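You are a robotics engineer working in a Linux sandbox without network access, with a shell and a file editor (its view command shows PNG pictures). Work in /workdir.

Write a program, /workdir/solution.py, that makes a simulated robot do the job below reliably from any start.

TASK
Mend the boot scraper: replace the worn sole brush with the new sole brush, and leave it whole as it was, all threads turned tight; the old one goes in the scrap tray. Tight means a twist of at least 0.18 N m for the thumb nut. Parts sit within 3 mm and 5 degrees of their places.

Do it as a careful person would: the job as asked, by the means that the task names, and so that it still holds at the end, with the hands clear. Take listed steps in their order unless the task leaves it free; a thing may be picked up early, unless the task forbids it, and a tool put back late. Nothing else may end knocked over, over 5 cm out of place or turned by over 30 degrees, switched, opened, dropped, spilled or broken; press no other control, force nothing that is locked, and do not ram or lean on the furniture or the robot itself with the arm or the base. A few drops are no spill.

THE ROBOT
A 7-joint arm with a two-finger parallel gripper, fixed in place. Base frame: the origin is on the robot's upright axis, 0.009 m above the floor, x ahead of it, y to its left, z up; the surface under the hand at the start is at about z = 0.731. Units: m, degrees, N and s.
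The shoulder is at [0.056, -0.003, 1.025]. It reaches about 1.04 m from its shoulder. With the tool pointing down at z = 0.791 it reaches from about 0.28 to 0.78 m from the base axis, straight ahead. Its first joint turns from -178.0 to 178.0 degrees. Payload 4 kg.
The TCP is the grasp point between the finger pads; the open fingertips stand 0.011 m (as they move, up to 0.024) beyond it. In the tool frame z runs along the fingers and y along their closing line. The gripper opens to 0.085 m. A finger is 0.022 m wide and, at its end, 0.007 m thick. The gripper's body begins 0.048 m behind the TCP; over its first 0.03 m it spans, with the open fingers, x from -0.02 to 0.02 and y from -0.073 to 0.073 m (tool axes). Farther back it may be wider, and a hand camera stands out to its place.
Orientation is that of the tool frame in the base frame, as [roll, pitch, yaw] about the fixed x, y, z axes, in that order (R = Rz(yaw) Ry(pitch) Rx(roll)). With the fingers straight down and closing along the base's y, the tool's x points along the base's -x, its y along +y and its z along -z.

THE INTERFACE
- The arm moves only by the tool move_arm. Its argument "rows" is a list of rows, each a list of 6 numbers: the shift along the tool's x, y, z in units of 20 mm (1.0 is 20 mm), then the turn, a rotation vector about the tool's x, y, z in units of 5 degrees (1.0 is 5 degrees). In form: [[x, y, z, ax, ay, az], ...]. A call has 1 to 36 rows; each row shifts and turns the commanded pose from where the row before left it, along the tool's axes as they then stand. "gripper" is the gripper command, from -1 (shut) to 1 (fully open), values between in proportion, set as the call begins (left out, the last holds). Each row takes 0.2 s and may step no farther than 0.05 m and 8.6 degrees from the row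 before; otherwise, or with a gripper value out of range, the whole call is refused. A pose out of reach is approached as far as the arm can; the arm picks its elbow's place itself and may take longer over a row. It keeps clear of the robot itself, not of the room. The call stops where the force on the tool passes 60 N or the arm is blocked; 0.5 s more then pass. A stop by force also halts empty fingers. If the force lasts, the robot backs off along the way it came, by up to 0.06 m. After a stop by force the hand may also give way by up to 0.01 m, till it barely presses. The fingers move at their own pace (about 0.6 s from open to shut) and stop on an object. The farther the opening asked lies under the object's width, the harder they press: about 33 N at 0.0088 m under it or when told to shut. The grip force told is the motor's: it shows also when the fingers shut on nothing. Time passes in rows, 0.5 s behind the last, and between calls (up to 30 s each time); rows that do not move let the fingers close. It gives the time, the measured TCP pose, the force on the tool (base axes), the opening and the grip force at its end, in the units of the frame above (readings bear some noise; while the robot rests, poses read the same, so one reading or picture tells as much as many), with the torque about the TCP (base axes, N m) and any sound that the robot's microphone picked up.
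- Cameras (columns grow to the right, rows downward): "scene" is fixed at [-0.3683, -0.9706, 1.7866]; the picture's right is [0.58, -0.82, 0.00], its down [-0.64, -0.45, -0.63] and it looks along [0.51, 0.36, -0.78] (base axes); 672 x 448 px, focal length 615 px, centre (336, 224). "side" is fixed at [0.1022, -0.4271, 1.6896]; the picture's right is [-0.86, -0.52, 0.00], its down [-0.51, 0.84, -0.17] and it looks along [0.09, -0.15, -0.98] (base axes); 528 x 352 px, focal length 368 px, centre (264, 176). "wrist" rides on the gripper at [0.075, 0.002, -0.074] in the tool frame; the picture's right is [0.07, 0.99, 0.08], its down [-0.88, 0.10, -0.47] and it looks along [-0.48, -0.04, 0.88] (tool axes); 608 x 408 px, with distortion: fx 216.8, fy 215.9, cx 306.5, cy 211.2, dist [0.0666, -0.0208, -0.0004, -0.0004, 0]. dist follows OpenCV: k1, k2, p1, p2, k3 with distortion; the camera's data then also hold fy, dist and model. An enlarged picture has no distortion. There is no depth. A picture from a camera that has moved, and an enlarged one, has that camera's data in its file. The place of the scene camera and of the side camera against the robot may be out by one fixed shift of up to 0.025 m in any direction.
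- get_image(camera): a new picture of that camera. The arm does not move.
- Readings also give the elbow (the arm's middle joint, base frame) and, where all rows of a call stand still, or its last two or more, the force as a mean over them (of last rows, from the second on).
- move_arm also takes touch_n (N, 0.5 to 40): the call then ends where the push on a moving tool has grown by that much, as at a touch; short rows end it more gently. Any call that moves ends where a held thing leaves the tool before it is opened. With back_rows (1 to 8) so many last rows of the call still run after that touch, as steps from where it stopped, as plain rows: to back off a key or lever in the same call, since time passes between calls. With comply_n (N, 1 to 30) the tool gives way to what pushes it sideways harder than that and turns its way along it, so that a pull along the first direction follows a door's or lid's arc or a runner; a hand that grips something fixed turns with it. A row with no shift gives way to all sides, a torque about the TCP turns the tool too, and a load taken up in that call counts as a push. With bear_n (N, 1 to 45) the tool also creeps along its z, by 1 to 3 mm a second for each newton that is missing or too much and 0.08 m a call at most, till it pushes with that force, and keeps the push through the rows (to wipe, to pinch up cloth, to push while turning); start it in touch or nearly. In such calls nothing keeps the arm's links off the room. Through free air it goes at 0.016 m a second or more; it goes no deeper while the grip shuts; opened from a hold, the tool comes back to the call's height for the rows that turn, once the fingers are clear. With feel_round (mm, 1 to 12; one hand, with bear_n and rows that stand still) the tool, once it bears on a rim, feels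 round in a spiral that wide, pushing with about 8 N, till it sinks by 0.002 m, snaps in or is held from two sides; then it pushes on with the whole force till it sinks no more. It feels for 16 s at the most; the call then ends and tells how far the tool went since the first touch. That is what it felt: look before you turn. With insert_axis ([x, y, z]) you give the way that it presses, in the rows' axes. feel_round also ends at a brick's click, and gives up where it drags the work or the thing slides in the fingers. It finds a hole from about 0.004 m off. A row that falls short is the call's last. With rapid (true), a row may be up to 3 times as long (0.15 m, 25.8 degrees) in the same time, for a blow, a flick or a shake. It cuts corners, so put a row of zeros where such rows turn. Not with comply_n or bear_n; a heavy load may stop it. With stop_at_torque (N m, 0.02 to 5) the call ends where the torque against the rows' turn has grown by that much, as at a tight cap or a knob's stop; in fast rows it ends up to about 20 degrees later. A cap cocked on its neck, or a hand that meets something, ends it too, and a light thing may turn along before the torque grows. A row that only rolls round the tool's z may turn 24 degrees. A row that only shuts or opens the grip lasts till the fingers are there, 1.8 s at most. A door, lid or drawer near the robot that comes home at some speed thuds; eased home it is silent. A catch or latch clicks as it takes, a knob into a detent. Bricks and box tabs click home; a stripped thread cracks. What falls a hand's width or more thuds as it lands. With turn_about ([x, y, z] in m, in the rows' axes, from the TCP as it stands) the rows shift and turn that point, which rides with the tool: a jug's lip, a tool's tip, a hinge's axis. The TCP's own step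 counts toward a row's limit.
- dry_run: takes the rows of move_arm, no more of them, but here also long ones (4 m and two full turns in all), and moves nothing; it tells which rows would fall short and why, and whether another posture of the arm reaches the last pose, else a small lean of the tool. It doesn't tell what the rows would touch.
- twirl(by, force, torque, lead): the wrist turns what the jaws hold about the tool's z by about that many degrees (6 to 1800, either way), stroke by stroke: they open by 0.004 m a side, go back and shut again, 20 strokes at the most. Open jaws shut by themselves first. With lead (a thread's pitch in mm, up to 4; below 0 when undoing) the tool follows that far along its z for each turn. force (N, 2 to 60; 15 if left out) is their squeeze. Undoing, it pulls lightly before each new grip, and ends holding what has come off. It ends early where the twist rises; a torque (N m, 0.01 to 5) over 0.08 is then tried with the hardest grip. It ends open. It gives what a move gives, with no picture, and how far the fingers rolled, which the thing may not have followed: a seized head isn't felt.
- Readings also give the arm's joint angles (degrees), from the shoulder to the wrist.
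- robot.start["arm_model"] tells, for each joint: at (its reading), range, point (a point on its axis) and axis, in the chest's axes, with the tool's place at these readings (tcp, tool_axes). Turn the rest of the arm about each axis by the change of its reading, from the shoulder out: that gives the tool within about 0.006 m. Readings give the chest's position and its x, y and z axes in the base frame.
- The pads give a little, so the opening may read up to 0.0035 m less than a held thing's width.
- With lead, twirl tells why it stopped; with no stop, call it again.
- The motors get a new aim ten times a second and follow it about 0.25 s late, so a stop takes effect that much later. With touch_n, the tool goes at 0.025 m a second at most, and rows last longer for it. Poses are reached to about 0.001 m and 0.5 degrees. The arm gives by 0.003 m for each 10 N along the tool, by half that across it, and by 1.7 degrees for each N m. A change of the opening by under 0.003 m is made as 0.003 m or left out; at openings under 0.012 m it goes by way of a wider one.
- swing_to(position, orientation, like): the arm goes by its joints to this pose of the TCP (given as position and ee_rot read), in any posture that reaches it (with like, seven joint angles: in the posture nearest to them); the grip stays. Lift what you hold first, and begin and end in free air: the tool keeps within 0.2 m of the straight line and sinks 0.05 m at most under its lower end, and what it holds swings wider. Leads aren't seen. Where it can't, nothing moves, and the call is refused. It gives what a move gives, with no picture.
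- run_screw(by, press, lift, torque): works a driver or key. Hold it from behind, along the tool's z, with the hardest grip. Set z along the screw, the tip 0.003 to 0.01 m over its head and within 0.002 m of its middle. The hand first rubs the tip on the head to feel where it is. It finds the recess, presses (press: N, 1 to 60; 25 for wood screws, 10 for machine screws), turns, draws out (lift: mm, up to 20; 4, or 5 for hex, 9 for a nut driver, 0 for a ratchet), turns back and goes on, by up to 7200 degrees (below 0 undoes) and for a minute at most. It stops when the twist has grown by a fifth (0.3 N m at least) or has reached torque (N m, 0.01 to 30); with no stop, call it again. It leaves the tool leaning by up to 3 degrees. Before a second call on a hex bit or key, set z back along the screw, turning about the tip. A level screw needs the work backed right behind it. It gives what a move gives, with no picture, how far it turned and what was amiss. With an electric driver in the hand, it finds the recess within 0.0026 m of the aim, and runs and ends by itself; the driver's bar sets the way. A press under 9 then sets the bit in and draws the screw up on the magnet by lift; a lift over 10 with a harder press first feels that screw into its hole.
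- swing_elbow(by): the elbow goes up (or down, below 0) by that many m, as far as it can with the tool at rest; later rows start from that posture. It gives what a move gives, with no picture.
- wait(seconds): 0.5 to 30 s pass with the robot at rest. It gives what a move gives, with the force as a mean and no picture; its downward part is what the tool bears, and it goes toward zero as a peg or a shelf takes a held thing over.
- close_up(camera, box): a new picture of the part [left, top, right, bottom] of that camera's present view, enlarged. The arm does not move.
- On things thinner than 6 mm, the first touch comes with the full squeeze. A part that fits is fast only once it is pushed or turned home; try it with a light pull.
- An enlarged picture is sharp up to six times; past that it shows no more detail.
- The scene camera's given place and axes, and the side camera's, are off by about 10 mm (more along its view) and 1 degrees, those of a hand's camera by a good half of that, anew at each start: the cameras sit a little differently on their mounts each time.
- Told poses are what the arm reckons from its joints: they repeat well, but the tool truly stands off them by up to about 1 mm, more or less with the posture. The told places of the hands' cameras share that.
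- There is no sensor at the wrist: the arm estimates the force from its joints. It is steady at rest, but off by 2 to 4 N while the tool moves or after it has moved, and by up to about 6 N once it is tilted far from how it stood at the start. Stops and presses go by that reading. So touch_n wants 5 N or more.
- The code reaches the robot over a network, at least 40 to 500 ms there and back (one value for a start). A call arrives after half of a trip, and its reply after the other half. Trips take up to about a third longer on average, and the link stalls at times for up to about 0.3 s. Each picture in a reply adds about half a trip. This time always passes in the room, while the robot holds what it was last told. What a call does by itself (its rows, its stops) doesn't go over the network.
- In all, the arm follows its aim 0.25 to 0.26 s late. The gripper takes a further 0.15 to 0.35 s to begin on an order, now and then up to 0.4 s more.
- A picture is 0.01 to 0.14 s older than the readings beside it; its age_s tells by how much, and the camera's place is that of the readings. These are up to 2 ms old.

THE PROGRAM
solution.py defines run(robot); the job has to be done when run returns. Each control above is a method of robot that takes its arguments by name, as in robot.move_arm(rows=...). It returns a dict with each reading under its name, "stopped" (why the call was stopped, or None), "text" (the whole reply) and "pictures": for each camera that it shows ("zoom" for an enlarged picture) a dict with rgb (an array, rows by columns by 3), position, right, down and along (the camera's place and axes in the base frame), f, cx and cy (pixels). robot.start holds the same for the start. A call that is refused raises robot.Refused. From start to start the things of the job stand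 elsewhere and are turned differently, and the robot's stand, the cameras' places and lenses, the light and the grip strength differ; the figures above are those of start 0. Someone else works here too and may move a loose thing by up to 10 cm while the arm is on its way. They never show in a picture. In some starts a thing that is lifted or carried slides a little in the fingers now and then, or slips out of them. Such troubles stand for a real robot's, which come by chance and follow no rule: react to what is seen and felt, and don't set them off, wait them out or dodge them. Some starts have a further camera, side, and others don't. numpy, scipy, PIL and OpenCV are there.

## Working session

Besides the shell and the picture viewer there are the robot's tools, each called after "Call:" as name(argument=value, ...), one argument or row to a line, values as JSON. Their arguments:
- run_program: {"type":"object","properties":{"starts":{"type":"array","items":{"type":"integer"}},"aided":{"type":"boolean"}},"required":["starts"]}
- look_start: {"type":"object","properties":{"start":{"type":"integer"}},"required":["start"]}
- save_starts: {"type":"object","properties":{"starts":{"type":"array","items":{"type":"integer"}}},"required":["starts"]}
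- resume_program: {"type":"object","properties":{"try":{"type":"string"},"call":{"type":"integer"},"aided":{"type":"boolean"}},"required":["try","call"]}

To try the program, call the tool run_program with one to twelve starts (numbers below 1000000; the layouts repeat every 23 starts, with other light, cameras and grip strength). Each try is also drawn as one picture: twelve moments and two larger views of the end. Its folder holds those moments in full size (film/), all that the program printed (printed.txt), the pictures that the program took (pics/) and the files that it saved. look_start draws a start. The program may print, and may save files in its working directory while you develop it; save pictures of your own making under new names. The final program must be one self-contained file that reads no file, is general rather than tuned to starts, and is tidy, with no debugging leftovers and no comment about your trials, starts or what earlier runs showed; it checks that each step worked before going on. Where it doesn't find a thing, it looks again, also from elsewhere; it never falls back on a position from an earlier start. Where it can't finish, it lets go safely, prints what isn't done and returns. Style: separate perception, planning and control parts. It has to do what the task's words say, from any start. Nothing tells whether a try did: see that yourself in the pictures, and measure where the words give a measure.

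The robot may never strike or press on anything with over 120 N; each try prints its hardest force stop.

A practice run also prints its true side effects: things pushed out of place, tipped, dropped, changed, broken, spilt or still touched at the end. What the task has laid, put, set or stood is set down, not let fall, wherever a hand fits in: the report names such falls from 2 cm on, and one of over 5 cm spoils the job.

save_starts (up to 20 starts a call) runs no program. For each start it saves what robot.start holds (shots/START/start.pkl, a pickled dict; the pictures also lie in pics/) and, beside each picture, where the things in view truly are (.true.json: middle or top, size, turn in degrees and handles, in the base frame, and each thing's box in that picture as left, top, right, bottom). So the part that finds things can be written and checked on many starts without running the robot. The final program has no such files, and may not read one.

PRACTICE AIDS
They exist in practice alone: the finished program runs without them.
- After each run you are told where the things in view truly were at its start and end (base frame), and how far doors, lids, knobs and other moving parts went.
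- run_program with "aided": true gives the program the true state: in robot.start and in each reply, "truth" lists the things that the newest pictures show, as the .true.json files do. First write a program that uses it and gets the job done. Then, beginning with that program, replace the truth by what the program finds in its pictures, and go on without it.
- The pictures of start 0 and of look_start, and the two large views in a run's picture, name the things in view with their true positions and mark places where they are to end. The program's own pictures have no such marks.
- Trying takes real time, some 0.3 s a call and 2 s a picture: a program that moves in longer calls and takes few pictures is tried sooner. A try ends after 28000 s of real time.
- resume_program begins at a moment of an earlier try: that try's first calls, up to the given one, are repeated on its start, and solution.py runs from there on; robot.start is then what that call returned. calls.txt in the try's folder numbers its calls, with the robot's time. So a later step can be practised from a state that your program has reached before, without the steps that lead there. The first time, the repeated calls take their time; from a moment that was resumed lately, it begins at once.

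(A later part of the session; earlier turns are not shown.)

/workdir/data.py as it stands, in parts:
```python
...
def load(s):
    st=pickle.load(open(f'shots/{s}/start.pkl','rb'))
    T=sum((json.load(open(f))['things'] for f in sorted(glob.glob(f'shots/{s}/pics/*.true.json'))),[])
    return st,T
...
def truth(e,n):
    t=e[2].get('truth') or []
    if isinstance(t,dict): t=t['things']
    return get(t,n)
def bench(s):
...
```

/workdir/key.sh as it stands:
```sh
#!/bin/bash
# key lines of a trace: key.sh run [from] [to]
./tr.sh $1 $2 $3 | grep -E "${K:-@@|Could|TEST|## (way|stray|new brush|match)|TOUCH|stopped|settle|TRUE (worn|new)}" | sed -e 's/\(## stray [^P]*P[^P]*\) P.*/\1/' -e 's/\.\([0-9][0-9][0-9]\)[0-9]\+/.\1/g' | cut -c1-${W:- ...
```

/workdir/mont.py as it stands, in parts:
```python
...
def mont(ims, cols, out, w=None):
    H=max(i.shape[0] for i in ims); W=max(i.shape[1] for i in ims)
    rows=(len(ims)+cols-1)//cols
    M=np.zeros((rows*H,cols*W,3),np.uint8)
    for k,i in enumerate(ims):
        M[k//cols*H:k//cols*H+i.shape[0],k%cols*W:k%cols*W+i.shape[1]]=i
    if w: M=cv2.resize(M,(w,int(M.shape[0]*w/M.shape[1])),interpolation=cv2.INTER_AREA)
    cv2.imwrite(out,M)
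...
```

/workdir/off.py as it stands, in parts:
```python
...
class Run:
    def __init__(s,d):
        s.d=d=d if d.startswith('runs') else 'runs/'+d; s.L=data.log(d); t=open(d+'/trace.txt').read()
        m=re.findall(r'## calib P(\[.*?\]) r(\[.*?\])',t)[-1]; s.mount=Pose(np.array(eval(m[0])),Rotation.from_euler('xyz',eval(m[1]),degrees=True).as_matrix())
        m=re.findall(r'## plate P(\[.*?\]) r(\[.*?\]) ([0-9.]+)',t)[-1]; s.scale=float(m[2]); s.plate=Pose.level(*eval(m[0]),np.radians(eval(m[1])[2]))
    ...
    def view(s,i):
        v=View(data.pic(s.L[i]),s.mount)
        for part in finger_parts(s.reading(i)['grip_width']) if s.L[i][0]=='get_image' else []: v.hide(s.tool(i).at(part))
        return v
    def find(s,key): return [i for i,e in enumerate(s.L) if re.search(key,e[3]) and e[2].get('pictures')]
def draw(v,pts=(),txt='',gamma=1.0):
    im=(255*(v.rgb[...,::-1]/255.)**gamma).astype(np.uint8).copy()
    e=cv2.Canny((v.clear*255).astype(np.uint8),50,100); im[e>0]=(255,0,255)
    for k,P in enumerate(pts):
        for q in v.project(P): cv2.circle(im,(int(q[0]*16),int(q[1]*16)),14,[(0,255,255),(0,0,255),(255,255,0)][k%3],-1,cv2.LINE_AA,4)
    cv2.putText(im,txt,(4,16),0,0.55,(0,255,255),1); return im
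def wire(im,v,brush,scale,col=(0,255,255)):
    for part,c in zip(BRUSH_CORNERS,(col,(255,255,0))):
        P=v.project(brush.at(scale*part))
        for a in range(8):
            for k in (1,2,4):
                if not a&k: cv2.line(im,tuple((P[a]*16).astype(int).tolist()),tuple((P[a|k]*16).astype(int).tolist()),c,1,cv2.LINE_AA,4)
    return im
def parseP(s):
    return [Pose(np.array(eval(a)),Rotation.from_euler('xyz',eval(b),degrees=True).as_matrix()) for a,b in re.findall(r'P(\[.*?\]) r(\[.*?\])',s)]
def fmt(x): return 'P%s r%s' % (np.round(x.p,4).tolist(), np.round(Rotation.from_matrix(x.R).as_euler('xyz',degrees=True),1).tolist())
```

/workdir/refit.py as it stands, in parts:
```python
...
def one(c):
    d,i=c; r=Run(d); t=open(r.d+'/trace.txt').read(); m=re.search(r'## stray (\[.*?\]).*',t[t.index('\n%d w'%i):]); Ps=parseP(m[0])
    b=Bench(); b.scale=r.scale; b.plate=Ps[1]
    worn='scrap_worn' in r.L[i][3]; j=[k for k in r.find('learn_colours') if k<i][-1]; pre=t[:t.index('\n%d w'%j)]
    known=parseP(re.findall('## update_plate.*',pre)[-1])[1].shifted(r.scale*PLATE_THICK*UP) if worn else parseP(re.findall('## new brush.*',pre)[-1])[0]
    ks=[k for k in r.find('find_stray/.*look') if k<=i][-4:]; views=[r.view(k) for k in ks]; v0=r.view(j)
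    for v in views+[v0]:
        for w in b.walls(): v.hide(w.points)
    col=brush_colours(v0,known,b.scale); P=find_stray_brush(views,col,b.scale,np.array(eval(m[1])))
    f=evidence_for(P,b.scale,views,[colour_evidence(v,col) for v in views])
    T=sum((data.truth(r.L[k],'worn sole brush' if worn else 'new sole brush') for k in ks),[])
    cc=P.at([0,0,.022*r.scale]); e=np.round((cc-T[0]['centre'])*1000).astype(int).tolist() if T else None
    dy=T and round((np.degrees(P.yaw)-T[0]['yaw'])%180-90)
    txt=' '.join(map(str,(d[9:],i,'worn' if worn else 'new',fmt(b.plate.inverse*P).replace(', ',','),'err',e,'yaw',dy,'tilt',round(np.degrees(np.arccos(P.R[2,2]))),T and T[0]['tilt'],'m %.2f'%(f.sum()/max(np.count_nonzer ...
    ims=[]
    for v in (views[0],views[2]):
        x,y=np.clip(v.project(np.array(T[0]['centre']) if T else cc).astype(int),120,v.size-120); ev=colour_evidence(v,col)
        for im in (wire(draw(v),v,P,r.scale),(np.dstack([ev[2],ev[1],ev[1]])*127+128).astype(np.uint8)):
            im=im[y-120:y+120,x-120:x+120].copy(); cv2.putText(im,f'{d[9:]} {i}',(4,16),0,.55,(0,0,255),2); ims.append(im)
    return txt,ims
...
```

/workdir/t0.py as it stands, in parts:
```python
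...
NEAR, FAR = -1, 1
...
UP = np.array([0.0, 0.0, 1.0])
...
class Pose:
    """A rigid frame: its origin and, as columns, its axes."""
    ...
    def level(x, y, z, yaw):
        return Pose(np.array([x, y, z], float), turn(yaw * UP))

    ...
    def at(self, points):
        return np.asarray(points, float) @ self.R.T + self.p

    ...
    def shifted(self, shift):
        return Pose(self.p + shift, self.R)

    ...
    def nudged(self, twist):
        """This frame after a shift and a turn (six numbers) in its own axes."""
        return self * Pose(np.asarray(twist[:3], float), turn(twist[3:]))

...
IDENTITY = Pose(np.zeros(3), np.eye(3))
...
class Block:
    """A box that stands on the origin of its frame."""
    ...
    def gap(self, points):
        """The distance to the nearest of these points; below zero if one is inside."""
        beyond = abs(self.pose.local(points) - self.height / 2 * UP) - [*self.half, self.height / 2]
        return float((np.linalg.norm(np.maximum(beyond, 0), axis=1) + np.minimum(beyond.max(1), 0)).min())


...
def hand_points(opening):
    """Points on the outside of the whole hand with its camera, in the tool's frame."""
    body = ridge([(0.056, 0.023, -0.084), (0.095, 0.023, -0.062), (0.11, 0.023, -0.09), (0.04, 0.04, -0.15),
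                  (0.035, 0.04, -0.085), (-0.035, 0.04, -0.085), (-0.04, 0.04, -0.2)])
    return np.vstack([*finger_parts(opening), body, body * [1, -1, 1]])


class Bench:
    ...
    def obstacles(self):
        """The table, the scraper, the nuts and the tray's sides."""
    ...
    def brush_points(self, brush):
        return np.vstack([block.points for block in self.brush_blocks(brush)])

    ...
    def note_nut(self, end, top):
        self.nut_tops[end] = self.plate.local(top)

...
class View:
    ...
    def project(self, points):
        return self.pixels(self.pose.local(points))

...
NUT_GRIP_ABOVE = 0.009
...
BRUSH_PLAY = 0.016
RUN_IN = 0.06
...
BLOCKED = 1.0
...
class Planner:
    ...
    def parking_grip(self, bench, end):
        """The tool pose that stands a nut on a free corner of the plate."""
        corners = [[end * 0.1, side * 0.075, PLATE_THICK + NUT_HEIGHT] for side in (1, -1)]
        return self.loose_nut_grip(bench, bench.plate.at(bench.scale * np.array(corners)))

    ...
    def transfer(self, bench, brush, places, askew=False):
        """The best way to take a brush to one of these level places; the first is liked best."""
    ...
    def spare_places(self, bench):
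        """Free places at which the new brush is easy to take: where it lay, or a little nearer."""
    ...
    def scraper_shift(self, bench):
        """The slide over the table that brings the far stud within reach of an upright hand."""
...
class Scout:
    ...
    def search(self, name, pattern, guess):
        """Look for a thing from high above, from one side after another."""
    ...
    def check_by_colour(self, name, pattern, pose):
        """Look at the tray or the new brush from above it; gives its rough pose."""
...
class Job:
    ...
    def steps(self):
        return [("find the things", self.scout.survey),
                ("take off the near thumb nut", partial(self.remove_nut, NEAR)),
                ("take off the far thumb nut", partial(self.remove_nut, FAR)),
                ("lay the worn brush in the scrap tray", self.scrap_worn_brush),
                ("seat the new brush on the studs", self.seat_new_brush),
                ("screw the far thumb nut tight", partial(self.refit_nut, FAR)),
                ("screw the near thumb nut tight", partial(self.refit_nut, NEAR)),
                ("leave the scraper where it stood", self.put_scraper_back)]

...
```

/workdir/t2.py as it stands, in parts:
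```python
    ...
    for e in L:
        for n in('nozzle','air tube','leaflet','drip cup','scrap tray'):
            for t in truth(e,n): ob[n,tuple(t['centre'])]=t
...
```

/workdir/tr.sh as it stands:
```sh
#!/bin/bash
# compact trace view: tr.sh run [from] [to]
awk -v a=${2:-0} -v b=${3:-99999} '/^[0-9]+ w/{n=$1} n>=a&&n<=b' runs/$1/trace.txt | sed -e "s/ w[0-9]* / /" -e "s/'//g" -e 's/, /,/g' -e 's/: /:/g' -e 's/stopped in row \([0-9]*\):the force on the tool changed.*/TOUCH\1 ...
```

View /workdir/v/a.png

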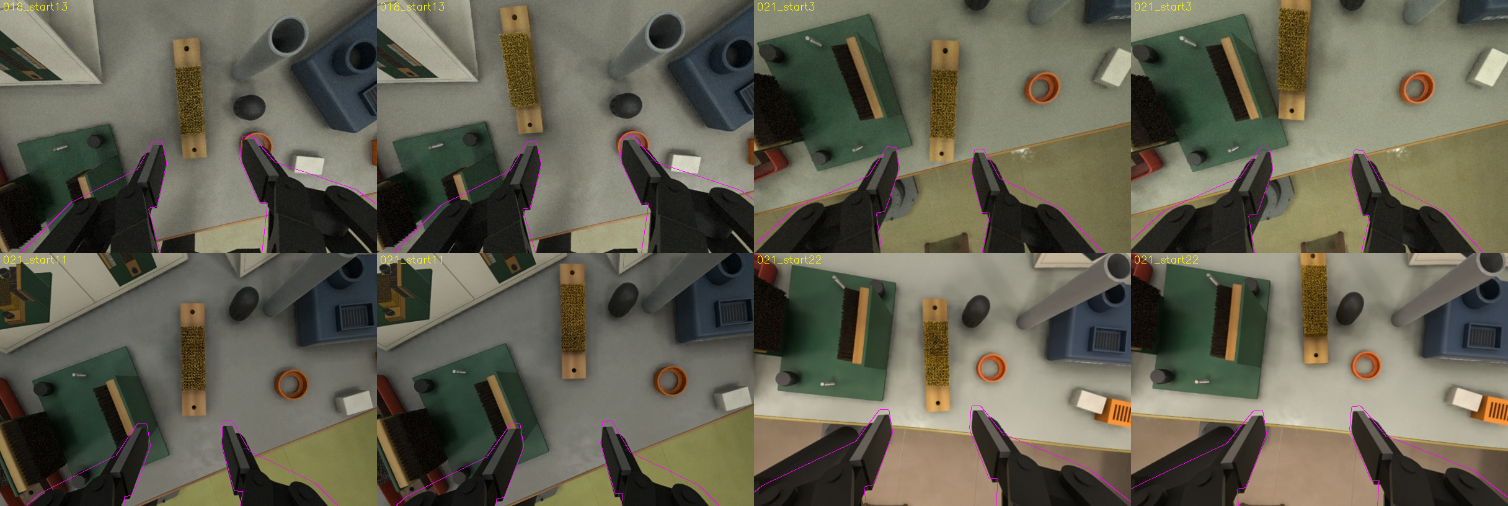

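```bash
cd /workdir && cat > mc.py <<'E'
from off import *; import sys,pickle
from multiprocessing import Pool
MINE=('boot scraper','new sole brush','worn sole brush','thumb nut','scrap tray')
def others(T):
    out={}
    for t in T:
        if 'size' in t and 'foot_top_z' in t and len(t['foot_top_z'])>1 and t['name'] not in MINE:
            z0,z1=t['foot_top_z']; out[t['name']+str(t['centre'][0])]=(t['name'],Block(Pose.level(*t['centre'][:2],z0,np.radians(t['yaw'])),np.array(t['size'][:2])/2,z1-z0))
    return list(out.values())
def one(s):
    st,T,pl,b=data.bench(s); O=others(T); rng=np.random.default_rng(s); res=[]
    b.plate=b.plate.shifted(pl.scraper_shift(b))
    for e in (NEAR,FAR): b.note_nut(e,pl.parking_grip(b,e).p-NUT_GRIP_ABOVE*UP)
    home=b.new_brush
    while len(res)<int(sys.argv[1]):
        a=rng.uniform(0,6.283); P=home.shifted(rng.uniform(.05,.1)*np.array([np.cos(a),np.sin(a),0])).nudged([0,0,0,0,0,rng.normal(0,.03)]) if res else home
        pts=b.brush_points(P)
        if res and min(k.gap(pts) for k in b.obstacles()[1:]+[o for _,o in O])<.005: continue
        b.new_brush=P; way=pl.transfer(b,P,[b.seat]); direct=way.cost<BLOCKED
        if not direct: way=pl.transfer(b,P,pl.spare_places(b),True)
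        hand=hand_points(way.width+BRUSH_PLAY); hand=(way.start*way.grip).at(np.vstack([hand-k*RUN_IN*UP for k in (0,.5,1)]))
        g,n=min((o.gap(hand),n) for n,o in O)
        res.append(dict(s=s,P=b.plate.inverse*P,direct=direct,cost=way.cost,gap=g,name=n,grip=way.grip))
    return res
if __name__=='__main__':
    print([(n,np.round(2*o.half,3).tolist(),round(o.height,3)) for n,o in others(data.bench(3)[1])])
    R=sum(Pool(2).map(one,range(23)),[]); pickle.dump(R,open('mc.pkl','wb'))
    print(len(R),'indirect',sum(not r['direct'] for r in R),'blocked',sum(r['cost']>1 for r in R),'near other',sum(r['gap']<.002 for r in R))
    for r in R:
        if r['cost']>1 or r['gap']<.002: print(r['s'],np.round(r['P'].p[:2],3),round(np.degrees(r['P'].yaw)),r['direct'],round(r['cost'],2),round(r['gap'],3),r['name'],fmt(r['grip']))
E
time OMP_NUM_THREADS=1 python3 mc.py 16
```

```text
[]multiprocessing.pool.RemoteTraceback: 
"""
Traceback (most recent call last):
  File "/workdir/mc.py", line 22, in one
    g,n=min((o.gap(hand),n) for n,o in O)
        ~~~^^^^^^^^^^^^^^^^^^^^^^^^^^^^^^
ValueError: min() iterable argument is empty
"""

The above exception was the direct cause of the following exception:

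Traceback (most recent call last):
  File "/workdir/mc.py", line 27, in <module>
    R=sum(Pool(2).map(one,range(23)),[]); pickle.dump(R,open('mc.pkl','wb'))
          ~~~~~~~~~~~^^^^^^^^^^^^^^^
ValueError: min() iterable argument is empty

real	0m32.066s
user	1m0.395s
sys	0m0.113s
```

```bash
cd /workdir && python3 - <<'E'
from off import *
st,T=data.load(3)
seen=set()
for t in T:
    if t['name'] not in seen and t['name'] in ('nozzle','air tube','drip cup','leaflet','boot scraper','cricket shoe'): seen.add(t['name']); print(t)
r=Run('021_start3'); k=r.find('check_new_brush/check_by_colour.*look')[0]
print(data.truth(r.L[k],'nozzle'))
print(sorted(set(t['name'] for t in T)))
E
```

```text
{'name': 'boot scraper', 'centre': [0.289, -0.597, 0.794], 'size': [0.199, 0.246, 0.095], 'yaw': -120.0, 'tilt': 0, 'foot_top_z': [0.747, 0.841], 'box': [295, 232, 430, 334]}
[{'name': 'nozzle', 'centre': [0.232, -0.893, 0.781], 'size': [0.047, 0.047, 0.068], 'yaw': -137.0, 'tilt': 0, 'foot_top_z': [0.746, 0.815]}]
['boot scraper', 'new sole brush', 'scrap tray', 'thumb nut', 'worn sole brush']
```

```bash
cd /workdir && python3 - <<'E'
from off import *; import pickle
O={}
for d in sorted(glob.glob('runs/01[68]_*')+glob.glob('runs/021_*')):
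    s=int(d.split('start')[1])
    if s in O: continue
    try: L=pickle.load(open(d+'/log.pkl','rb'))
    except Exception: continue
    o={}
    for e in L:
        t=e[2].get('truth') or []
        for x in (t['things'] if isinstance(t,dict) else t):
            if 'centre' in x: o.setdefault(x['name']+(str(round(x['centre'][0],1)) if x['name']=='leaflet' else ''),x)
    O[s]=list(o.values())
pickle.dump(O,open('others.pkl','wb')); print({s:len(o) for s,o in sorted(O.items())})
E
sed -i "s/O=others(T);/O=others(pickle.load(open('others.pkl','rb'))[s]);/; s/others(data.bench(3)\[1\])/others(pickle.load(open('others.pkl','rb'))[3])/" mc.py; time OMP_NUM_THREADS=1 python3 mc.py 24
```

```text
{0: 16, 1: 15, 2: 11, 3: 16, 4: 16, 5: 14, 6: 13, 7: 15, 8: 15, 9: 15, 10: 15, 11: 15, 12: 11, 13: 15, 14: 10, 15: 16, 16: 15, 17: 12, 18: 11, 19: 10, 20: 15, 21: 15, 22: 15}
[('nozzle', [0.047, 0.047], 0.069), ('leaflet', [0.422, 0.194], 0.267), ('drip cup', [0.056, 0.056], 0.018), ('long stud', [0.017, 0.02], 0.024), ('air tube', [0.036, 0.036], 0.15), ('short stud', [0.017, 0.02], 0.019), ('cricket shoe', [0.275, 0.105], 0.129), ('stud holder', [0.23, 0.04], 0.016), ('leaflet', [0.422, 0.194], 0.267), ('felt filter', [0.057, 0.038], 0.016), ('boot warmer base', [0.22, 0.15], 0.074)]
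552 indirect 34 blocked 7 near other 18
0 [ 0.122 -0.246] -4 True 0.01 -0.003 nozzle P[-0.071, 0.0, 0.027] r[180.0, -25.0, 0.0]
5 [ 0.056 -0.181] -23 False 1.09 0.087 nozzle P[-0.045, -0.0038, 0.0477] r[-170.0, 0.0, 0.0]
8 [ 0.041 -0.15 ] -6 False 1.14 0.115 drip cup P[-0.1116, 0.0, 0.0264] r[180.0, -40.0, 0.0]
8 [ 0.015 -0.271] -2 True 0.01 -0.003 drip cup P[-0.077, 0.0, 0.0259] r[180.0, -45.0, 0.0]
8 [ 0.056 -0.146] -6 False 1.17 0.092 leaflet P[-0.025, -0.0039, 0.0477] r[-170.0, 0.0, 0.0]
8 [ 0.035 -0.279] -7 True 0.01 -0.003 drip cup P[-0.0742, 0.0, 0.0268] r[180.0, -35.0, 0.0]
10 [-0.03  -0.247] -17 False 0.13 0.0 nozzle P[-0.013, 0.0063, 0.049] r[156.0, -32.6, 13.5]
11 [ 0.079 -0.164] -18 False 1.05 0.067 leaflet P[-0.027, 0.0, 0.0488] r[180.0, -5.0, 0.0]
11 [ 0.099 -0.164] -19 False 1.04 0.068 leaflet P[-0.0308, 0.0, 0.05] r[180.0, -15.0, 0.0]
11 [ 0.068 -0.168] -18 False 1.09 0.098 leaflet P[-0.0289, -0.0039, 0.0492] r[-169.8, -9.8, -1.8]
11 [ 0.086 -0.164] -18 False 1.04 0.07 leaflet P[-0.0289, 0.0, 0.0495] r[180.0, -10.0, 0.0]
13 [ 0.218 -0.309] -5 True 0.01 -0.009 nozzle P[-0.0711, 0.0, 0.027] r[180.0, -25.0, 0.0]
13 [ 0.159 -0.311] -5 True 0.01 -0.008 nozzle P[-0.0711, 0.0, 0.027] r[180.0, -25.0, 0.0]
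13 [ 0.218 -0.311] -8 True 0.01 -0.008 nozzle P[-0.0711, 0.0, 0.027] r[180.0, -25.0, 0.0]
13 [ 0.211 -0.321] -7 True 0.01 -0.014 nozzle P[-0.0711, 0.0, 0.027] r[180.0, -25.0, 0.0]
13 [ 0.183 -0.312] -10 True 0.01 -0.009 nozzle P[-0.0711, 0.0, 0.027] r[180.0, -25.0, 0.0]
15 [ 0.161 -0.238] 9 True 0.01 -0.004 nozzle P[-0.071, 0.0, 0.027] r[180.0, -25.0, 0.0]
15 [ 0.172 -0.249] 9 True 0.01 -0.014 nozzle P[-0.071, 0.0, 0.027] r[180.0, -25.0, 0.0]
15 [ 0.212 -0.229] 8 True 0.01 -0.008 nozzle P[-0.071, 0.0, 0.027] r[180.0, -25.0, 0.0]
15 [ 0.192 -0.235] 8 True 0.01 -0.008 nozzle P[-0.071, 0.0, 0.027] r[180.0, -25.0, 0.0]
15 [ 0.19  -0.234] 6 True 0.01 -0.006 nozzle P[-0.071, 0.0, 0.027] r[180.0, -25.0, 0.0]
15 [ 0.197 -0.225] 8 True 0.01 -0.004 nozzle P[-0.071, 0.0, 0.027] r[180.0, -25.0, 0.0]
20 [ 0.275 -0.24 ] -2 True 0.01 -0.011 nozzle P[-0.0711, 0.0, 0.027] r[180.0, -25.0, 0.0]
20 [ 0.238 -0.259] -4 True 0.01 -0.013 nozzle P[-0.0711, 0.0, 0.027] r[180.0, -25.0, 0.0]
20 [ 0.128 -0.161] -4 True 0.04 -0.002 leaflet P[-0.0777, 0.0, 0.0259] r[180.0, -10.0, 0.0]
real	1m39.961s
user	3m14.608s
sys	0m0.126s
```

```bash
cd /workdir && cat > strays.py <<'E'
from off import *; import sys
ims=[]
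for a in sys.argv[1:]:
    d=a.split(':')[0]; r=Run(d); t=open(r.d+'/trace.txt').read()
    for m in re.finditer(r'## stray .*\n## match (.*)',t):
        i=int(re.findall(r'\n(\d+) w',t[:m.start()])[-1]); P=parseP(m[0])[0]
        if ':' in a and str(i) not in a.split(':')[1].split(','): continue
        name='worn sole brush' if 'scrap_worn' in r.L[i][3] else 'new sole brush'
        ks=[k for k in r.find('find_stray/.*look') if k<=i][-4:]
        T=sum((data.truth(r.L[k],name) for k in ks),[])
        c=P.at([0,0,.022*r.scale]); tilt=np.degrees(np.arccos(P.R[2,2]))
        nxt=re.search(r'## way (.*)',t[m.end():]); g=parseP(nxt[0])[2] if nxt else IDENTITY
        out=re.search(r'\n(Could not[^:]*: (.{25})|@@|## stray|The boot|Not done)',t[m.end():]); out=out and (out[2] or out[1])
        e=np.round((c-T[0]['centre'])*1000).astype(int).tolist() if T else None
        f=lambda x:re.sub(r'\.0\b','',re.sub(r'(\.\d{3})\d',r'\1',fmt(x).replace(', ',',')))
        print(d[9:],i,name[:4],f(r.plate.inverse*P),'err',e,'tilt',round(tilt),T and T[0]['tilt'],'m',m[1][1:5],'cost',nxt and nxt[1].split()[-1],'g',f(g),'->',out)
        if ':' in a:
            kg=[k for k in r.find('grip_brush/look') if k>i][:1]
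            for k in (ks[0],ks[2],*(kg if kg and kg[0]<i+16 else [ks[1]])):
                v=r.view(k); im=wire(draw(v,gamma=.7),v,P,r.scale); h=110 if k in ks else 204; x,y=np.clip(v.project(c).astype(int),h,v.size-h); im=cv2.resize(im[y-h:y+h,x-h:x+h],(250,250))
                cv2.putText(im,f'{d[9:]} {i}',(4,16),0,.55,(0,0,255),2); ims.append(im)
if ims: mont.mont(ims,6,'v/a.png')
E
python3 strays.py $(ls runs | grep ^021)
```

```text
0 103 worn P[0.000,-0.001,0.006] r[0.5,0.6,-179.9] err [1, -1, -2] tilt 1 0 m 0.87 cost 0.0082 g P[-0.069,0,0.026] r[180,-20,0] -> @@
0 154 new  P[0.074,-0.227,-0.000] r[-1,-0.1,-179.7] err [1, -1, 0] tilt 1 0 m 0.95 cost 0.0054 g P[-0.071,0,0.027] r[180,-25,0] -> The boot
1 105 worn P[-0.001,0.195,0.030] r[-95.8,-0.6,7.1] err [-1, 0, 0] tilt 96 95 m 0.79 cost 0.0081 g P[-0.088,-0.029,0.008] r[-90,0,-20] -> ## stray
1 131 worn P[0.000,0.208,0.003] r[-4.4,0.1,8.1] err [0, -1, -1] tilt 4 0 m 0.84 cost 0.0272 g P[-0.062,0,0.024] r[180,0,0] -> the arm did not get to it
1 148 worn P[0.000,0.208,0.003] r[-4.1,0.2,7.9] err [1, -1, -1] tilt 4 0 m 0.84 cost 0.0293 g P[-0.067,0,0.026] r[180,-15,0] -> the arm did not get to it
1 167 worn P[0.001,0.208,0.002] r[-3,-0.5,8.1] err [0, 0, -2] tilt 3 0 m 0.85 cost 0.0273 g P[-0.067,0,0.026] r[180,-15,0] -> the arm did not get to it
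1 186 worn P[0.000,0.209,0.003] r[0.4,-0.9,7.9] err [0, 0, -1] tilt 1 0 m 0.85 cost 0.0267 g P[-0.071,0,0.027] r[180,-25,0] -> the arm did not get to it
1 205 worn P[0.002,0.209,0.003] r[-3.3,-0.1,7.6] err [1, 0, -1] tilt 3 0 m 0.85 cost 0.0328 g P[-0.009,0,0.050] r[180,-25,0] -> @@
1 256 new  P[0.011,-0.158,0.000] r[-1.8,0.5,9.9] err [0, 0, 0] tilt 2 0 m 0.95 cost 0.0056 g P[-0.071,0,0.027] r[180,-25,0] -> The boot
11 106 worn P[0.013,0.180,0.006] r[-2,-0.1,7.5] err [1, 1, 2] tilt 2 0 m 0.90 cost 0.0125 g P[-0.072,0,0.026] r[180,-30,0] -> @@
11 176 new  P[0.020,-0.031,0.034] r[95.2,-0.1,-172.6] err [-1, 0, 1] tilt 95 94 m 0.87 cost 0.0079 g P[-0.112,-0.029,0.008] r[-90,0,-30] -> ## stray
11 200 new  P[0.097,-0.264,0.001] r[1.2,0.3,156] err [0, 1, 1] tilt 1 0 m 0.94 cost 0.0069 g P[-0.071,0,0.027] r[180,-25,0] -> The boot
16 106 worn P[0.066,0.219,0.003] r[-0.3,0.2,-19.3] err [0, 0, -1] tilt 0 0 m 0.85 cost 0.0105 g P[-0.071,0,0.027] r[180,-25,0] -> @@
16 160 new  P[-0.003,-0.285,-0.000] r[0.7,0.2,16.9] err [0, -2, -1] tilt 1 0 m 0.91 cost 1.6286 g P[-0.048,0.007,0.048] r[159.7,-9.4,3.4] -> @@
16 176 new  P[-0.003,-0.286,-0.000] r[-1.4,-0.3,16.7] err [0, -2, -1] tilt 1 0 m 0.96 cost 1.4942 g P[-0.048,0.007,0.048] r[159.7,-9.4,3.4] -> @@
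16 192 new  P[-0.002,-0.285,-0.000] r[1,-0.2,16.7] err [1, -2, -1] tilt 1 0 m 0.95 cost 1.6442 g P[-0.048,0.007,0.048] r[159.7,-9.4,3.4] -> @@
16 208 new  P[-0.002,-0.286,-0.001] r[-0.4,-0.1,16.6] err [1, -2, -2] tilt 0 0 m 0.95 cost 1.5585 g P[-0.048,0.007,0.048] r[159.7,-9.4,3.4] -> @@
16 224 new  P[-0.002,-0.286,-0.000] r[-1,0.1,16.9] err [1, -2, -1] tilt 1 0 m 0.95 cost 1.5224 g P[-0.048,0.007,0.048] r[159.7,-9.4,3.4] -> Not done
2 103 worn P[-0.000,0.000,0.006] r[-0.3,-0,179.6] err [1, 0, -1] tilt 0 0 m 0.89 cost 0.0072 g P[-0.071,0,0.027] r[180,-25,0] -> @@
2 159 new  P[0.000,0.000,0.006] r[0.2,0.5,179.9] err [1, 0, -1] tilt 1 0 m 0.93 cost 0.0057 g P[-0.071,0,0.027] r[180,-25,0] -> The boot
22 102 worn P[-0.000,0.000,0.008] r[-0.1,0.1,-0.4] err [0, 1, 0] tilt 0 0 m 0.88 cost 0.0079 g P[-0.069,0,0.026] r[180,-20,0] -> the arm did not get to it
22 126 worn P[-0.000,0.000,0.008] r[1.2,0.2,-0.4] err [0, 1, 0] tilt 1 0 m 0.88 cost 0.0085 g P[-0.081,0,0.026] r[180,-20,0] -> @@
22 199 new  P[-0.000,0.000,0.011] r[-2.4,-0.1,-0.4] err [-1, 2, 3] tilt 2 0 m 0.95 cost 0.0048 g P[-0.070,0,0.027] r[180,-25,0] -> The boot
3 106 worn P[0.030,0.210,0.005] r[-1.9,0.8,9.1] err [1, 0, 2] tilt 2 0 m 0.85 cost 0.011 g P[-0.071,0,0.027] r[180,-25,0] -> @@
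3 230 new  P[0.030,-0.148,0.000] r[0.5,0.1,168.4] err [-1, 1, 1] tilt 0 0 m 0.94 cost 1.1723 g P[-0.009,-0.007,0.049] r[-158.1,-23.4,-9.1] -> the fingers shut to 49 mm
4 103 worn P[0.027,0.186,0.047] r[-177.5,0.3,8.2] err [0, 1, 2] tilt 177 180 m 0.90 cost 1.0428 g P[-0.039,-0,-0.005] r[0,25,0] -> ## stray
4 128 worn P[0.054,0.210,0.031] r[97.7,0.8,0.4] err [1, 1, 1] tilt 98 94 m 0.77 cost 0.0087 g P[-0.088,0.029,0.008] r[90,0,20] -> ## stray
4 152 worn P[0.049,0.178,0.004] r[-2.6,-0.3,173.4] err [0, 0, 1] tilt 3 0 m 0.89 cost 0.0123 g P[-0.071,0,0.027] r[180,-25,0] -> the arm did not get to it
4 169 worn P[0.053,0.177,0.004] r[4.5,-0.8,-6.8] err [0, 0, 0] tilt 5 0 m 0.89 cost 0.0321 g P[-0.009,0,0.050] r[180,-25,0] -> the worn brush does not l
4 203 worn P[0.054,0.183,0.005] r[-7.4,0.3,173.5] err [0, 1, 2] tilt 7 0 m 0.87 cost 0.0136 g P[-0.071,0,0.027] r[180,-25,0] -> the worn brush does not l
4 239 worn P[0.054,0.182,0.004] r[0.2,-0.6,-6.3] err [2, 1, 1] tilt 1 0 m 0.88 cost 0.0121 g P[-0.071,0,0.027] r[180,-25,0] -> @@
5 104 worn P[-0.004,0.031,0.008] r[0.3,0.2,178.7] err [-2, 0, 1] tilt 0 0 m 0.89 cost 1.05 g P[-0.069,0,0.026] r[180,-20,0] -> @@
5 162 new  P[-0.000,-0.000,0.009] r[0.7,-0.4,180] err [-2, 0, 1] tilt 1 0 m 0.95 cost 0.0073 g P[-0.070,0,0.027] r[180,-25,0] -> the arm did not get to it
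5 184 new  P[-0.000,-0.000,0.009] r[0,0,179.9] err [-2, 0, 1] tilt 0 0 m 0.95 cost 0.0071 g P[-0.070,0,0.027] r[180,-25,0] -> The boot
6 102 worn P[0.000,-0.000,0.008] r[-0.3,0.1,0.2] err [0, 0, 1] tilt 0 0 m 0.84 cost 0.0067 g P[-0.070,0,0.027] r[180,-25,0] -> @@
6 153 new  P[0.061,-0.204,-0.000] r[-0.6,-0,9.4] err [0, 1, 0] tilt 1 0 m 0.96 cost 0.0046 g P[-0.070,0,0.027] r[180,-25,0] -> The boot
8 104 worn P[0.033,0.135,0.004] r[5.7,1.3,167.3] err [-1, 0, -1] tilt 6 6 m 0.86 cost 0.0743 g P[-0.054,0,0.050] r[180,-25,0] -> @@
8 158 new  P[0.010,-0.09,0.097] r[-8.5,-0.1,-2.9] err [0, 1, 0] tilt 9 8 m 0.94 cost 0.0044 g P[-0.082,0,0.027] r[180,-25,0] -> The boot
9 104 worn P[-0.007,0.148,0.002] r[-10.7,0.7,179.9] err [-2, -1, 1] tilt 11 0 m 0.83 cost 0.0321 g P[-0.103,0,0.026] r[180,-15,0] -> the worn brush does not l
9 144 worn P[0.004,0.230,-0.000] r[-3.2,1,-178.5] err [-2, -1, -1] tilt 3 0 m 0.80 cost 0.015 g P[-0.071,0,0.027] r[180,-25,0] -> the worn brush does not l
9 180 worn P[-0.008,0.309,-0.002] r[-1.2,0.2,-178.7] err [-1, -1, -3] tilt 1 0 m 0.81 cost 0.011 g P[-0.071,0,0.027] r[180,-25,0] -> the worn brush does not l
9 216 worn P[-0.022,0.386,-0.001] r[-2.3,0.7,-177.8] err [-1, -1, -2] tilt 2 0 m 0.81 cost 0.0126 g P[-0.071,0,0.027] r[180,-25,0] -> the worn brush does not l
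9 252 worn P[-0.035,0.463,-0.001] r[-4,0.8,-178.4] err [-2, -1, -2] tilt 4 0 m 0.63 cost 0.0099 g P[-0.071,0,0.027] r[180,-25,0] -> the brush is not where it
```

```bash
cd /workdir && python3 strays.py 021_start1:131,186 021_start22:102 021_start4:152,169 021_start5:162 021_start9:104,144 >/dev/null; for a in "1 131 140" "22 102 114" "5 162 172"; do set -- $a; K="creep|TRUE thumb" ./key.sh 021_start$1 $2 $3; done
```

```text
134 lay_brush/grip_brush/creep/send {rows:14,touch_n:8} t638.3 [0.306,-0.346,0.773] [175.7,0.0,-29.6] F[0.6,1.7,1.8] w0.064 g0.2 TOUCH13
107 lay_brush/grip_brush/creep/send {rows:14,touch_n:8} t559.5 [0.449,-0.334,0.765] [179.9,-20.0,-4.1] F[1.2,-0.3,-0.8] w0.068 g0.0 
165 ready_new_brush/lay_brush/grip_brush/creep/send {rows:14,touch_n:8} t603.0 [0.167,-0.510,0.777] [179.3,-24.8,-49.4] F[0.1,1.9,2.9] w0.067 g0.1 
```

View /workdir/v/a.png

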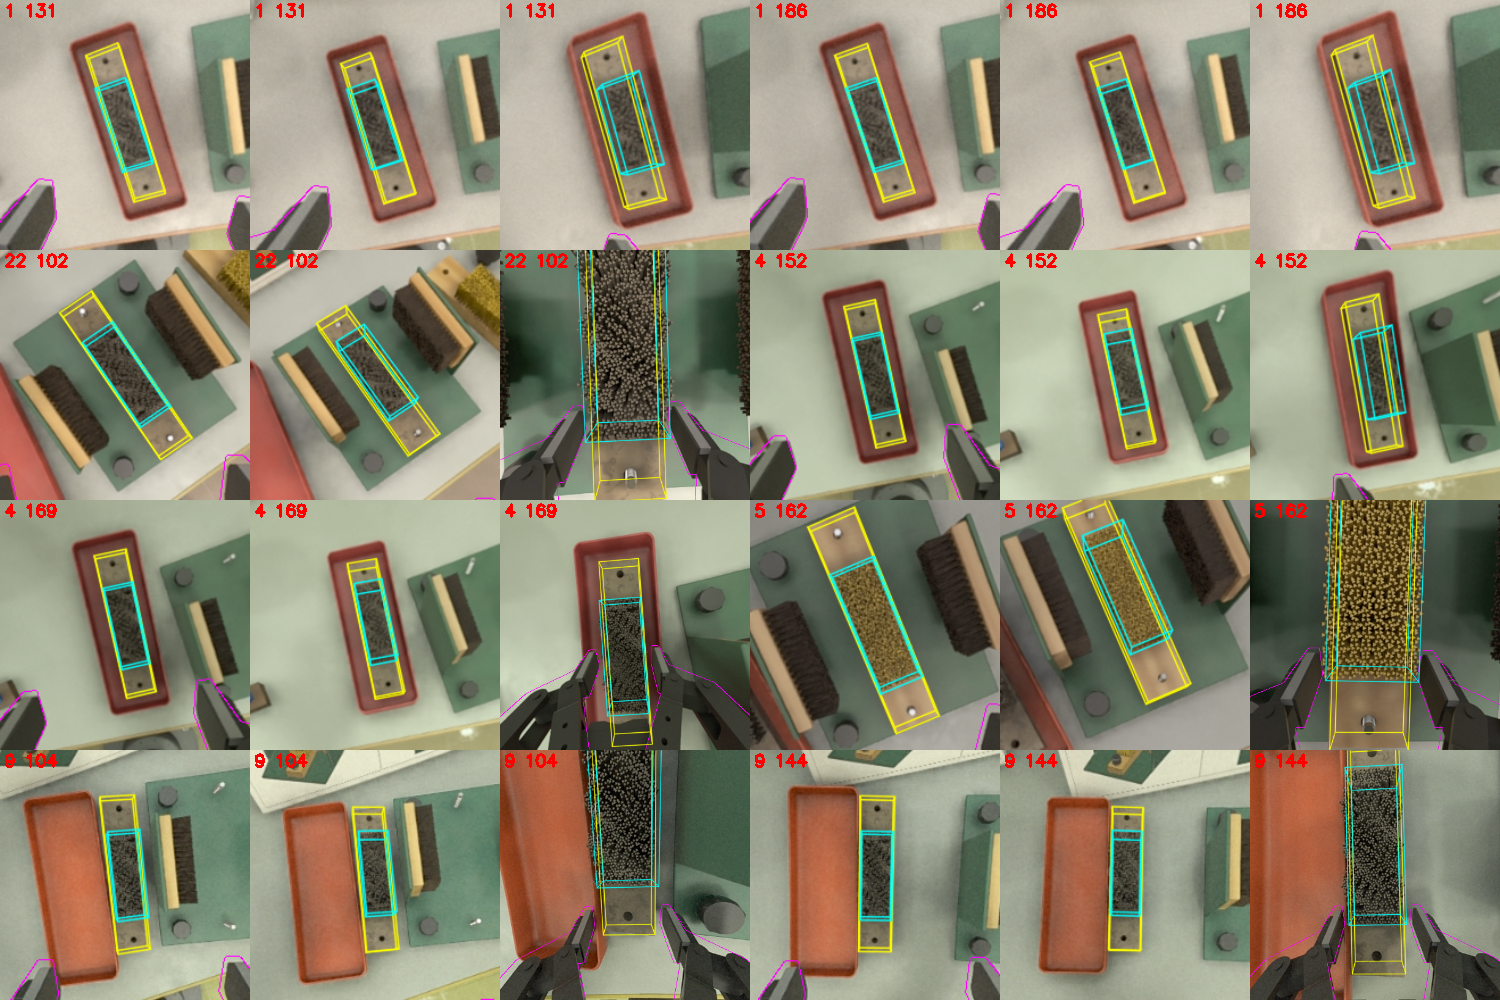

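```bash
cd /workdir; ls runs/021_start1; K="send|TRUE worn|held brush|set_opening" W=170 ./key.sh 021_start1 206 226; echo; K="send|TRUE worn|held brush|set_opening|Could" W=170 ./key.sh 021_start22 107 114; echo; K="send|TRUE new|held brush|set_opening|Could" W=170 ./key.sh 021_start5 168 171
```

```text
calls.txt
film
film.png
log.pkl
pics
printed.txt
snaps.pkl
solution.py
trace.txt
206 check_tray/check_by_colour/look_down/fly/travel/send {rows:7} t759.9 [0.282,-0.361,0.991] [179.8,-19.9,-30.0] F[-1.3,2.1,0.7] w0.085 g0.2 
208 lay_brush/grip_brush/fly/travel/send {rows:2,gripper:0.382} t762.1 [0.332,-0.356,0.991] [176.2,-25.1,-28.6] F[-1.6,1.6,-0.4] w0.059 g0.1 
209 lay_brush/grip_brush/fly/travel/send {rows:10} t764.7 [0.332,-0.356,0.841] [176.2,-25.1,-28.6] F[-0.2,0.8,1.7] w0.059 g0.1 
210 lay_brush/grip_brush/creep/send {rows:15,touch_n:8} t768.2 [0.353,-0.371,0.788] [176.2,-25.1,-28.6] F[-1.1,2.3,0.7] w0.059 g0.1 
212 lay_brush/grip_brush/grip/set_opening {rows:1,gripper:-1.0} t770.0 [0.353,-0.371,0.788] [176.2,-25.2,-28.6] F[-0.93,2.37,0.74] w0.045 g41.0 
214 lay_brush/set_down/carry/move_brush/send {rows:5,touch_n:12} t772.3 [0.353,-0.372,0.798] [176.2,-25.1,-28.7] F[0.1,1.1,-3.4] w0.045 g41.5 
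   TRUE worn sole brush [0.361,-0.378,0.767] y-120.0 t0 [0.746,0.788]
## held brush P[0.360,-0.378,0.747] r[-3.4,-0.13,-30.2] P[-0.000,-0.001,0.000] r[-0.04,-0.01,-0.11]
216 lay_brush/set_down/carry/move_brush/send {rows:1} t773.2 [0.347,-0.377,0.796] [179.8,-25.1,-30.2] F[0.5,3.2,-2.4] w0.045 g41.5 
   TRUE worn sole brush [0.356,-0.382,0.765] y-120.0 t3 [0.743,0.787]
## held brush P[0.355,-0.382,0.745] r[0.12,-0.18,-30.21] P[0.000,0.000,-0.000] r[-0.25,0.09,0.03]
218 lay_brush/set_down/touch_down/send {rows:2,touch_n:7} t774.4 [0.347,-0.377,0.790] [179.8,-25.0,-30.1] F[0.3,1.3,-1.1] w0.045 g41.3 
219 lay_brush/set_down/touch_down/send {rows:15,touch_n:6} t776.2 [0.347,-0.378,0.789] [179.4,-25.3,-30.0] F[-0.5,0.6,1.9] w0.044 g41.2 TOUCH6
   TRUE worn sole brush [0.356,-0.382,0.758] y-120.0 t3 [0.736,0.779]
## held brush P[0.356,-0.382,0.738] r[-0.47,-0.25,-30.21] P[-0.000,-0.000,0.000] r[0.23,-0.13,0.03]
221 lay_brush/set_down/release/set_opening {rows:1,gripper:0.336} t777.5 [0.347,-0.377,0.789] [179.7,-24.9,-30.2] F[-0.21,-0.1,2.17] w0.056 g0.0 
222 lay_brush/set_down/release/send {rows:8} t779.7 [0.325,-0.365,0.843] [179.7,-24.9,-30.1] F[0.2,2.4,-1.3] w0.056 g0.0 
223 check_tray/check_by_colour/look_down/fly/travel/rise/send {rows:7} t781.6 [0.325,-0.365,0.991] [179.7,-24.9,-30.2] F[0.0,2.0,-0.4] w0.056 g0.1 
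224 check_tray/check_by_colour/look_down/fly/travel/send {rows:2} t782.6 [0.281,-0.362,0.991] [-179.9,-20.2,-29.8] F[0.3,1.1,-1.4] w0.056 g0.0 
   TRUE worn sole brush [0.356,-0.383,0.757] y-120.0 t0 [0.736,0.777]

107 lay_brush/grip_brush/creep/send {rows:14,touch_n:8} t559.5 [0.449,-0.334,0.765] [179.9,-20.0,-4.1] F[1.2,-0.3,-0.8] w0.068 g0.0 
109 lay_brush/grip_brush/grip/set_opening {rows:1,gripper:-1.0} t561.4 [0.449,-0.334,0.765] [179.9,-19.9,-4.1] F[0.8,-0.03,-0.34] w0.051 g28.3 
111 lay_brush/set_down/carry/move_brush/send {rows:24,touch_n:12} t565.6 [0.454,-0.334,0.817] [179.8,-20.2,-4.2] F[0.3,-1.5,-1.6] w0.047 g27.6 TOUCH13
Could not lay the worn brush in the scrap tray:the arm did not get to its pose (TOUCH13
113 send {rows:32,touch_n:6} t568.2 [0.452,-0.334,0.806] [-180.0,-20.0,-4.3] F[-1.4,-0.8,0.4] w0.047 g27.5 TOUCH6
114 release/set_opening {rows:1,gripper:0.402} t569.4 [0.454,-0.334,0.807] [-180.0,-20.0,-4.2] F[-1.38,-0.55,0.28] w0.060 g0.0 

169 ready_new_brush/lay_brush/set_down/carry/move_brush/send {rows:23,touch_n:12} t609.2 [0.170,-0.514,0.836] [179.3,-25.3,-49.6] F[-0.3,-0.4,-0.4] w0.051 g29.4 TOUCH
Could not seat the new brush on the studs:the arm did not get to its pose (TOUCH14
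171 send {rows:34,touch_n:6} t612.1 [0.168,-0.512,0.820] [179.5,-25.5,-49.8] F[-4.3,3.8,-0.7] w0.051 g29.8 TOUCH7
```

```bash
cd /workdir && K="send|TRUE worn|held brush|set_opening|TEST" W=190 ./key.sh 021_start1 88 123 | grep -v "fly/"; echo;  K="touch_down|TRUE worn|held brush|by colour|Could" W=190 ./key.sh 021_start4 175 226
```

```text
89 lay_brush/set_down/carry/move_brush/send {rows:22,touch_n:12} t557.8 [0.173,-0.499,0.865] [180.0,-24.8,-37.9] F[0.2,0.8,-2.5] w0.048 g42.1 
   TRUE worn sole brush [0.23,-0.543,0.86] y-128.0 t0 [0.839,0.88]
## held brush P[0.229,-0.543,0.838] r[0.09,0.08,-37.98] P[-0.000,0.000,-0.000] r[-0.09,0.12,0.08]
TEST DROP lay_brush/set_down/carry/move_brush/send 9 12
91 lay_brush/set_down/carry/move_brush/send {rows:12} t563.0 [0.275,-0.367,0.865] [-179.8,-25.1,-30.3] F[-2.03,0.87,-1.15] w0.0 g33.4 
93 release/set_opening {rows:1,gripper:-1.0} t564.5 [0.275,-0.367,0.865] [-179.8,-25.1,-30.3] F[-2.02,0.88,-1.12] w0.0 g33.8 
94 release/send {rows:6} t566.2 [0.260,-0.359,0.901] [-179.8,-25.1,-30.3] F[2.0,0.6,-2.0] w0.0 g33.3 
   TRUE worn sole brush [0.36,-0.37,0.76] y60.0 t95 [0.734,0.786]
110 lay_brush/grip_brush/creep/send {rows:14,touch_n:8} t596.7 [0.278,-0.331,0.789] [173.8,-20.5,-28.7] F[0.4,1.6,0.6] w0.032 g0.1 
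112 lay_brush/grip_brush/grip/set_opening {rows:1,gripper:-1.0} t597.9 [0.278,-0.331,0.79] [173.9,-20.5,-28.7] F[0.5,1.69,0.63] w0.016 g41.6 
114 lay_brush/set_down/carry/move_brush/send {rows:10,touch_n:12} t601.2 [0.277,-0.331,0.825] [173.8,-20.3,-28.7] F[-0.7,3.3,-2.4] w0.016 g42.0 
   TRUE worn sole brush [0.36,-0.369,0.795] y57.0 t95 [0.769,0.822]
## held brush None None
116 lay_brush/set_down/carry/move_brush/send {rows:10} t603.9 [0.274,-0.345,0.815] [-133.1,-14.1,-44.6] F[-1.6,3.6,0.0] w0.016 g41.5 
   TRUE worn sole brush [0.366,-0.365,0.803] y-119.0 t44 [0.771,0.835]
## held brush None None
118 lay_brush/set_down/touch_down/send {rows:11,touch_n:7} t606.8 [0.274,-0.345,0.783] [-133.2,-14.0,-44.1] F[-0.7,3.7,-0.7] w0.016 g42.2 
119 lay_brush/set_down/touch_down/send {rows:14,touch_n:6} t609.1 [0.274,-0.346,0.778] [-133.0,-14.3,-44.1] F[-1.8,3.1,1.0] w0.016 g41.2 TOUCH9
   TRUE worn sole brush [0.367,-0.364,0.767] y-119.0 t44 [0.736,0.799]
## held brush None None
121 lay_brush/set_down/release/set_opening {rows:1,gripper:-0.325} t610.4 [0.274,-0.346,0.778] [-133.0,-14.3,-44.6] F[-1.56,3.26,0.59] w0.028 g0.1 
122 lay_brush/set_down/release/send {rows:8} t612.5 [0.236,-0.370,0.818] [-133.1,-14.3,-44.6] F[-0.5,3.8,-0.8] w0.028 g0.1 

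   TRUE worn sole brush [0.44,-0.481,0.774] y-133.0 t0 [0.753,0.795]
## held brush P[0.441,-0.479,0.756] r[5.43,-1.17,-43.53] P[-0.000,-0.000,0.000] r[-1.28,0.39,-0.06]
   TRUE worn sole brush [0.444,-0.477,0.771] y-133.0 t6 [0.745,0.796]
## held brush P[0.443,-0.476,0.753] r[-0.69,0.14,-43.08] P[0.000,0.000,0.000] r[0.52,-0.14,-0.03]
182 lay_brush/set_down/touch_down/send {rows:2,touch_n:7} t659.8 [0.438,-0.468,0.799] [179.0,-24.7,-42.8] F[0.0,1.4,-1.5] w0.045 g39.3 
183 lay_brush/set_down/touch_down/send {rows:15,touch_n:6} t661.6 [0.438,-0.468,0.799] [179.0,-24.7,-42.7] F[-0.1,1.5,-1.4] w0.045 g38.3 TOUCH5
   TRUE worn sole brush [0.445,-0.477,0.766] y-134.0 t5 [0.743,0.789]
## held brush P[0.445,-0.476,0.748] r[-0.47,-0.73,-43.56] P[-0.000,0.000,-0.000] r[0.33,0.77,0.53]
   TRUE worn sole brush [0.445,-0.477,0.764] y-134.0 t0 [0.744,0.785]
## by colour scrap tray P[0.444,-0.475,0.739] r[0.0,0.0,137.0] 0.850
Could not lay the worn brush in the scrap tray:the worn brush does not lie flat in the tray.
## by colour scrap tray P[0.444,-0.475,0.739] r[0.0,0.0,137.0] 0.869
   TRUE worn sole brush [0.445,-0.477,0.764] y-133.0 t0 [0.744,0.785]
   TRUE worn sole brush [0.446,-0.477,0.772] y-134.0 t2 [0.747,0.796]
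## held brush P[0.447,-0.473,0.754] r[8.21,1.13,-43.23] P[0.000,0.000,0.003] r[-0.81,-1.56,0.71]
   TRUE worn sole brush [0.446,-0.476,0.776] y-134.0 t2 [0.751,0.8]
## held brush P[0.446,-0.473,0.758] r[8.14,1.35,-43.22] P[-0.000,-0.000,0.000] r[-0.03,-0.22,-0.02]
   TRUE worn sole brush [0.446,-0.476,0.77] y-133.0 t6 [0.743,0.797]
## held brush P[0.445,-0.475,0.753] r[0.8,1.39,-42.77] P[0.000,-0.0,0.002] r[-0.59,-1.6,0.0]
218 lay_brush/set_down/touch_down/send {rows:2,touch_n:7} t717.3 [0.392,-0.427,0.777] [178.3,-28.1,-41.4] F[1.4,-1.0,-0.7] w0.049 g38.8 
219 lay_brush/set_down/touch_down/send {rows:15,touch_n:6} t719.5 [0.391,-0.426,0.775] [178.4,-28.0,-41.6] F[0.7,-1.6,-0.4] w0.049 g38.1 TOUCH7
   TRUE worn sole brush [0.445,-0.476,0.766] y-133.0 t4 [0.743,0.789]
## held brush P[0.445,-0.474,0.749] r[2.92,-0.15,-42.56] P[0.000,-0.001,-0.002] r[-2.89,0.5,-0.46]
   TRUE worn sole brush [0.444,-0.477,0.764] y-133.0 t0 [0.744,0.785]
## by colour scrap tray P[0.446,-0.477,0.739] r[0.0,0.0,137.0] 0.844
Could not lay the worn brush in the scrap tray:the worn brush does not lie flat in the tray.
```

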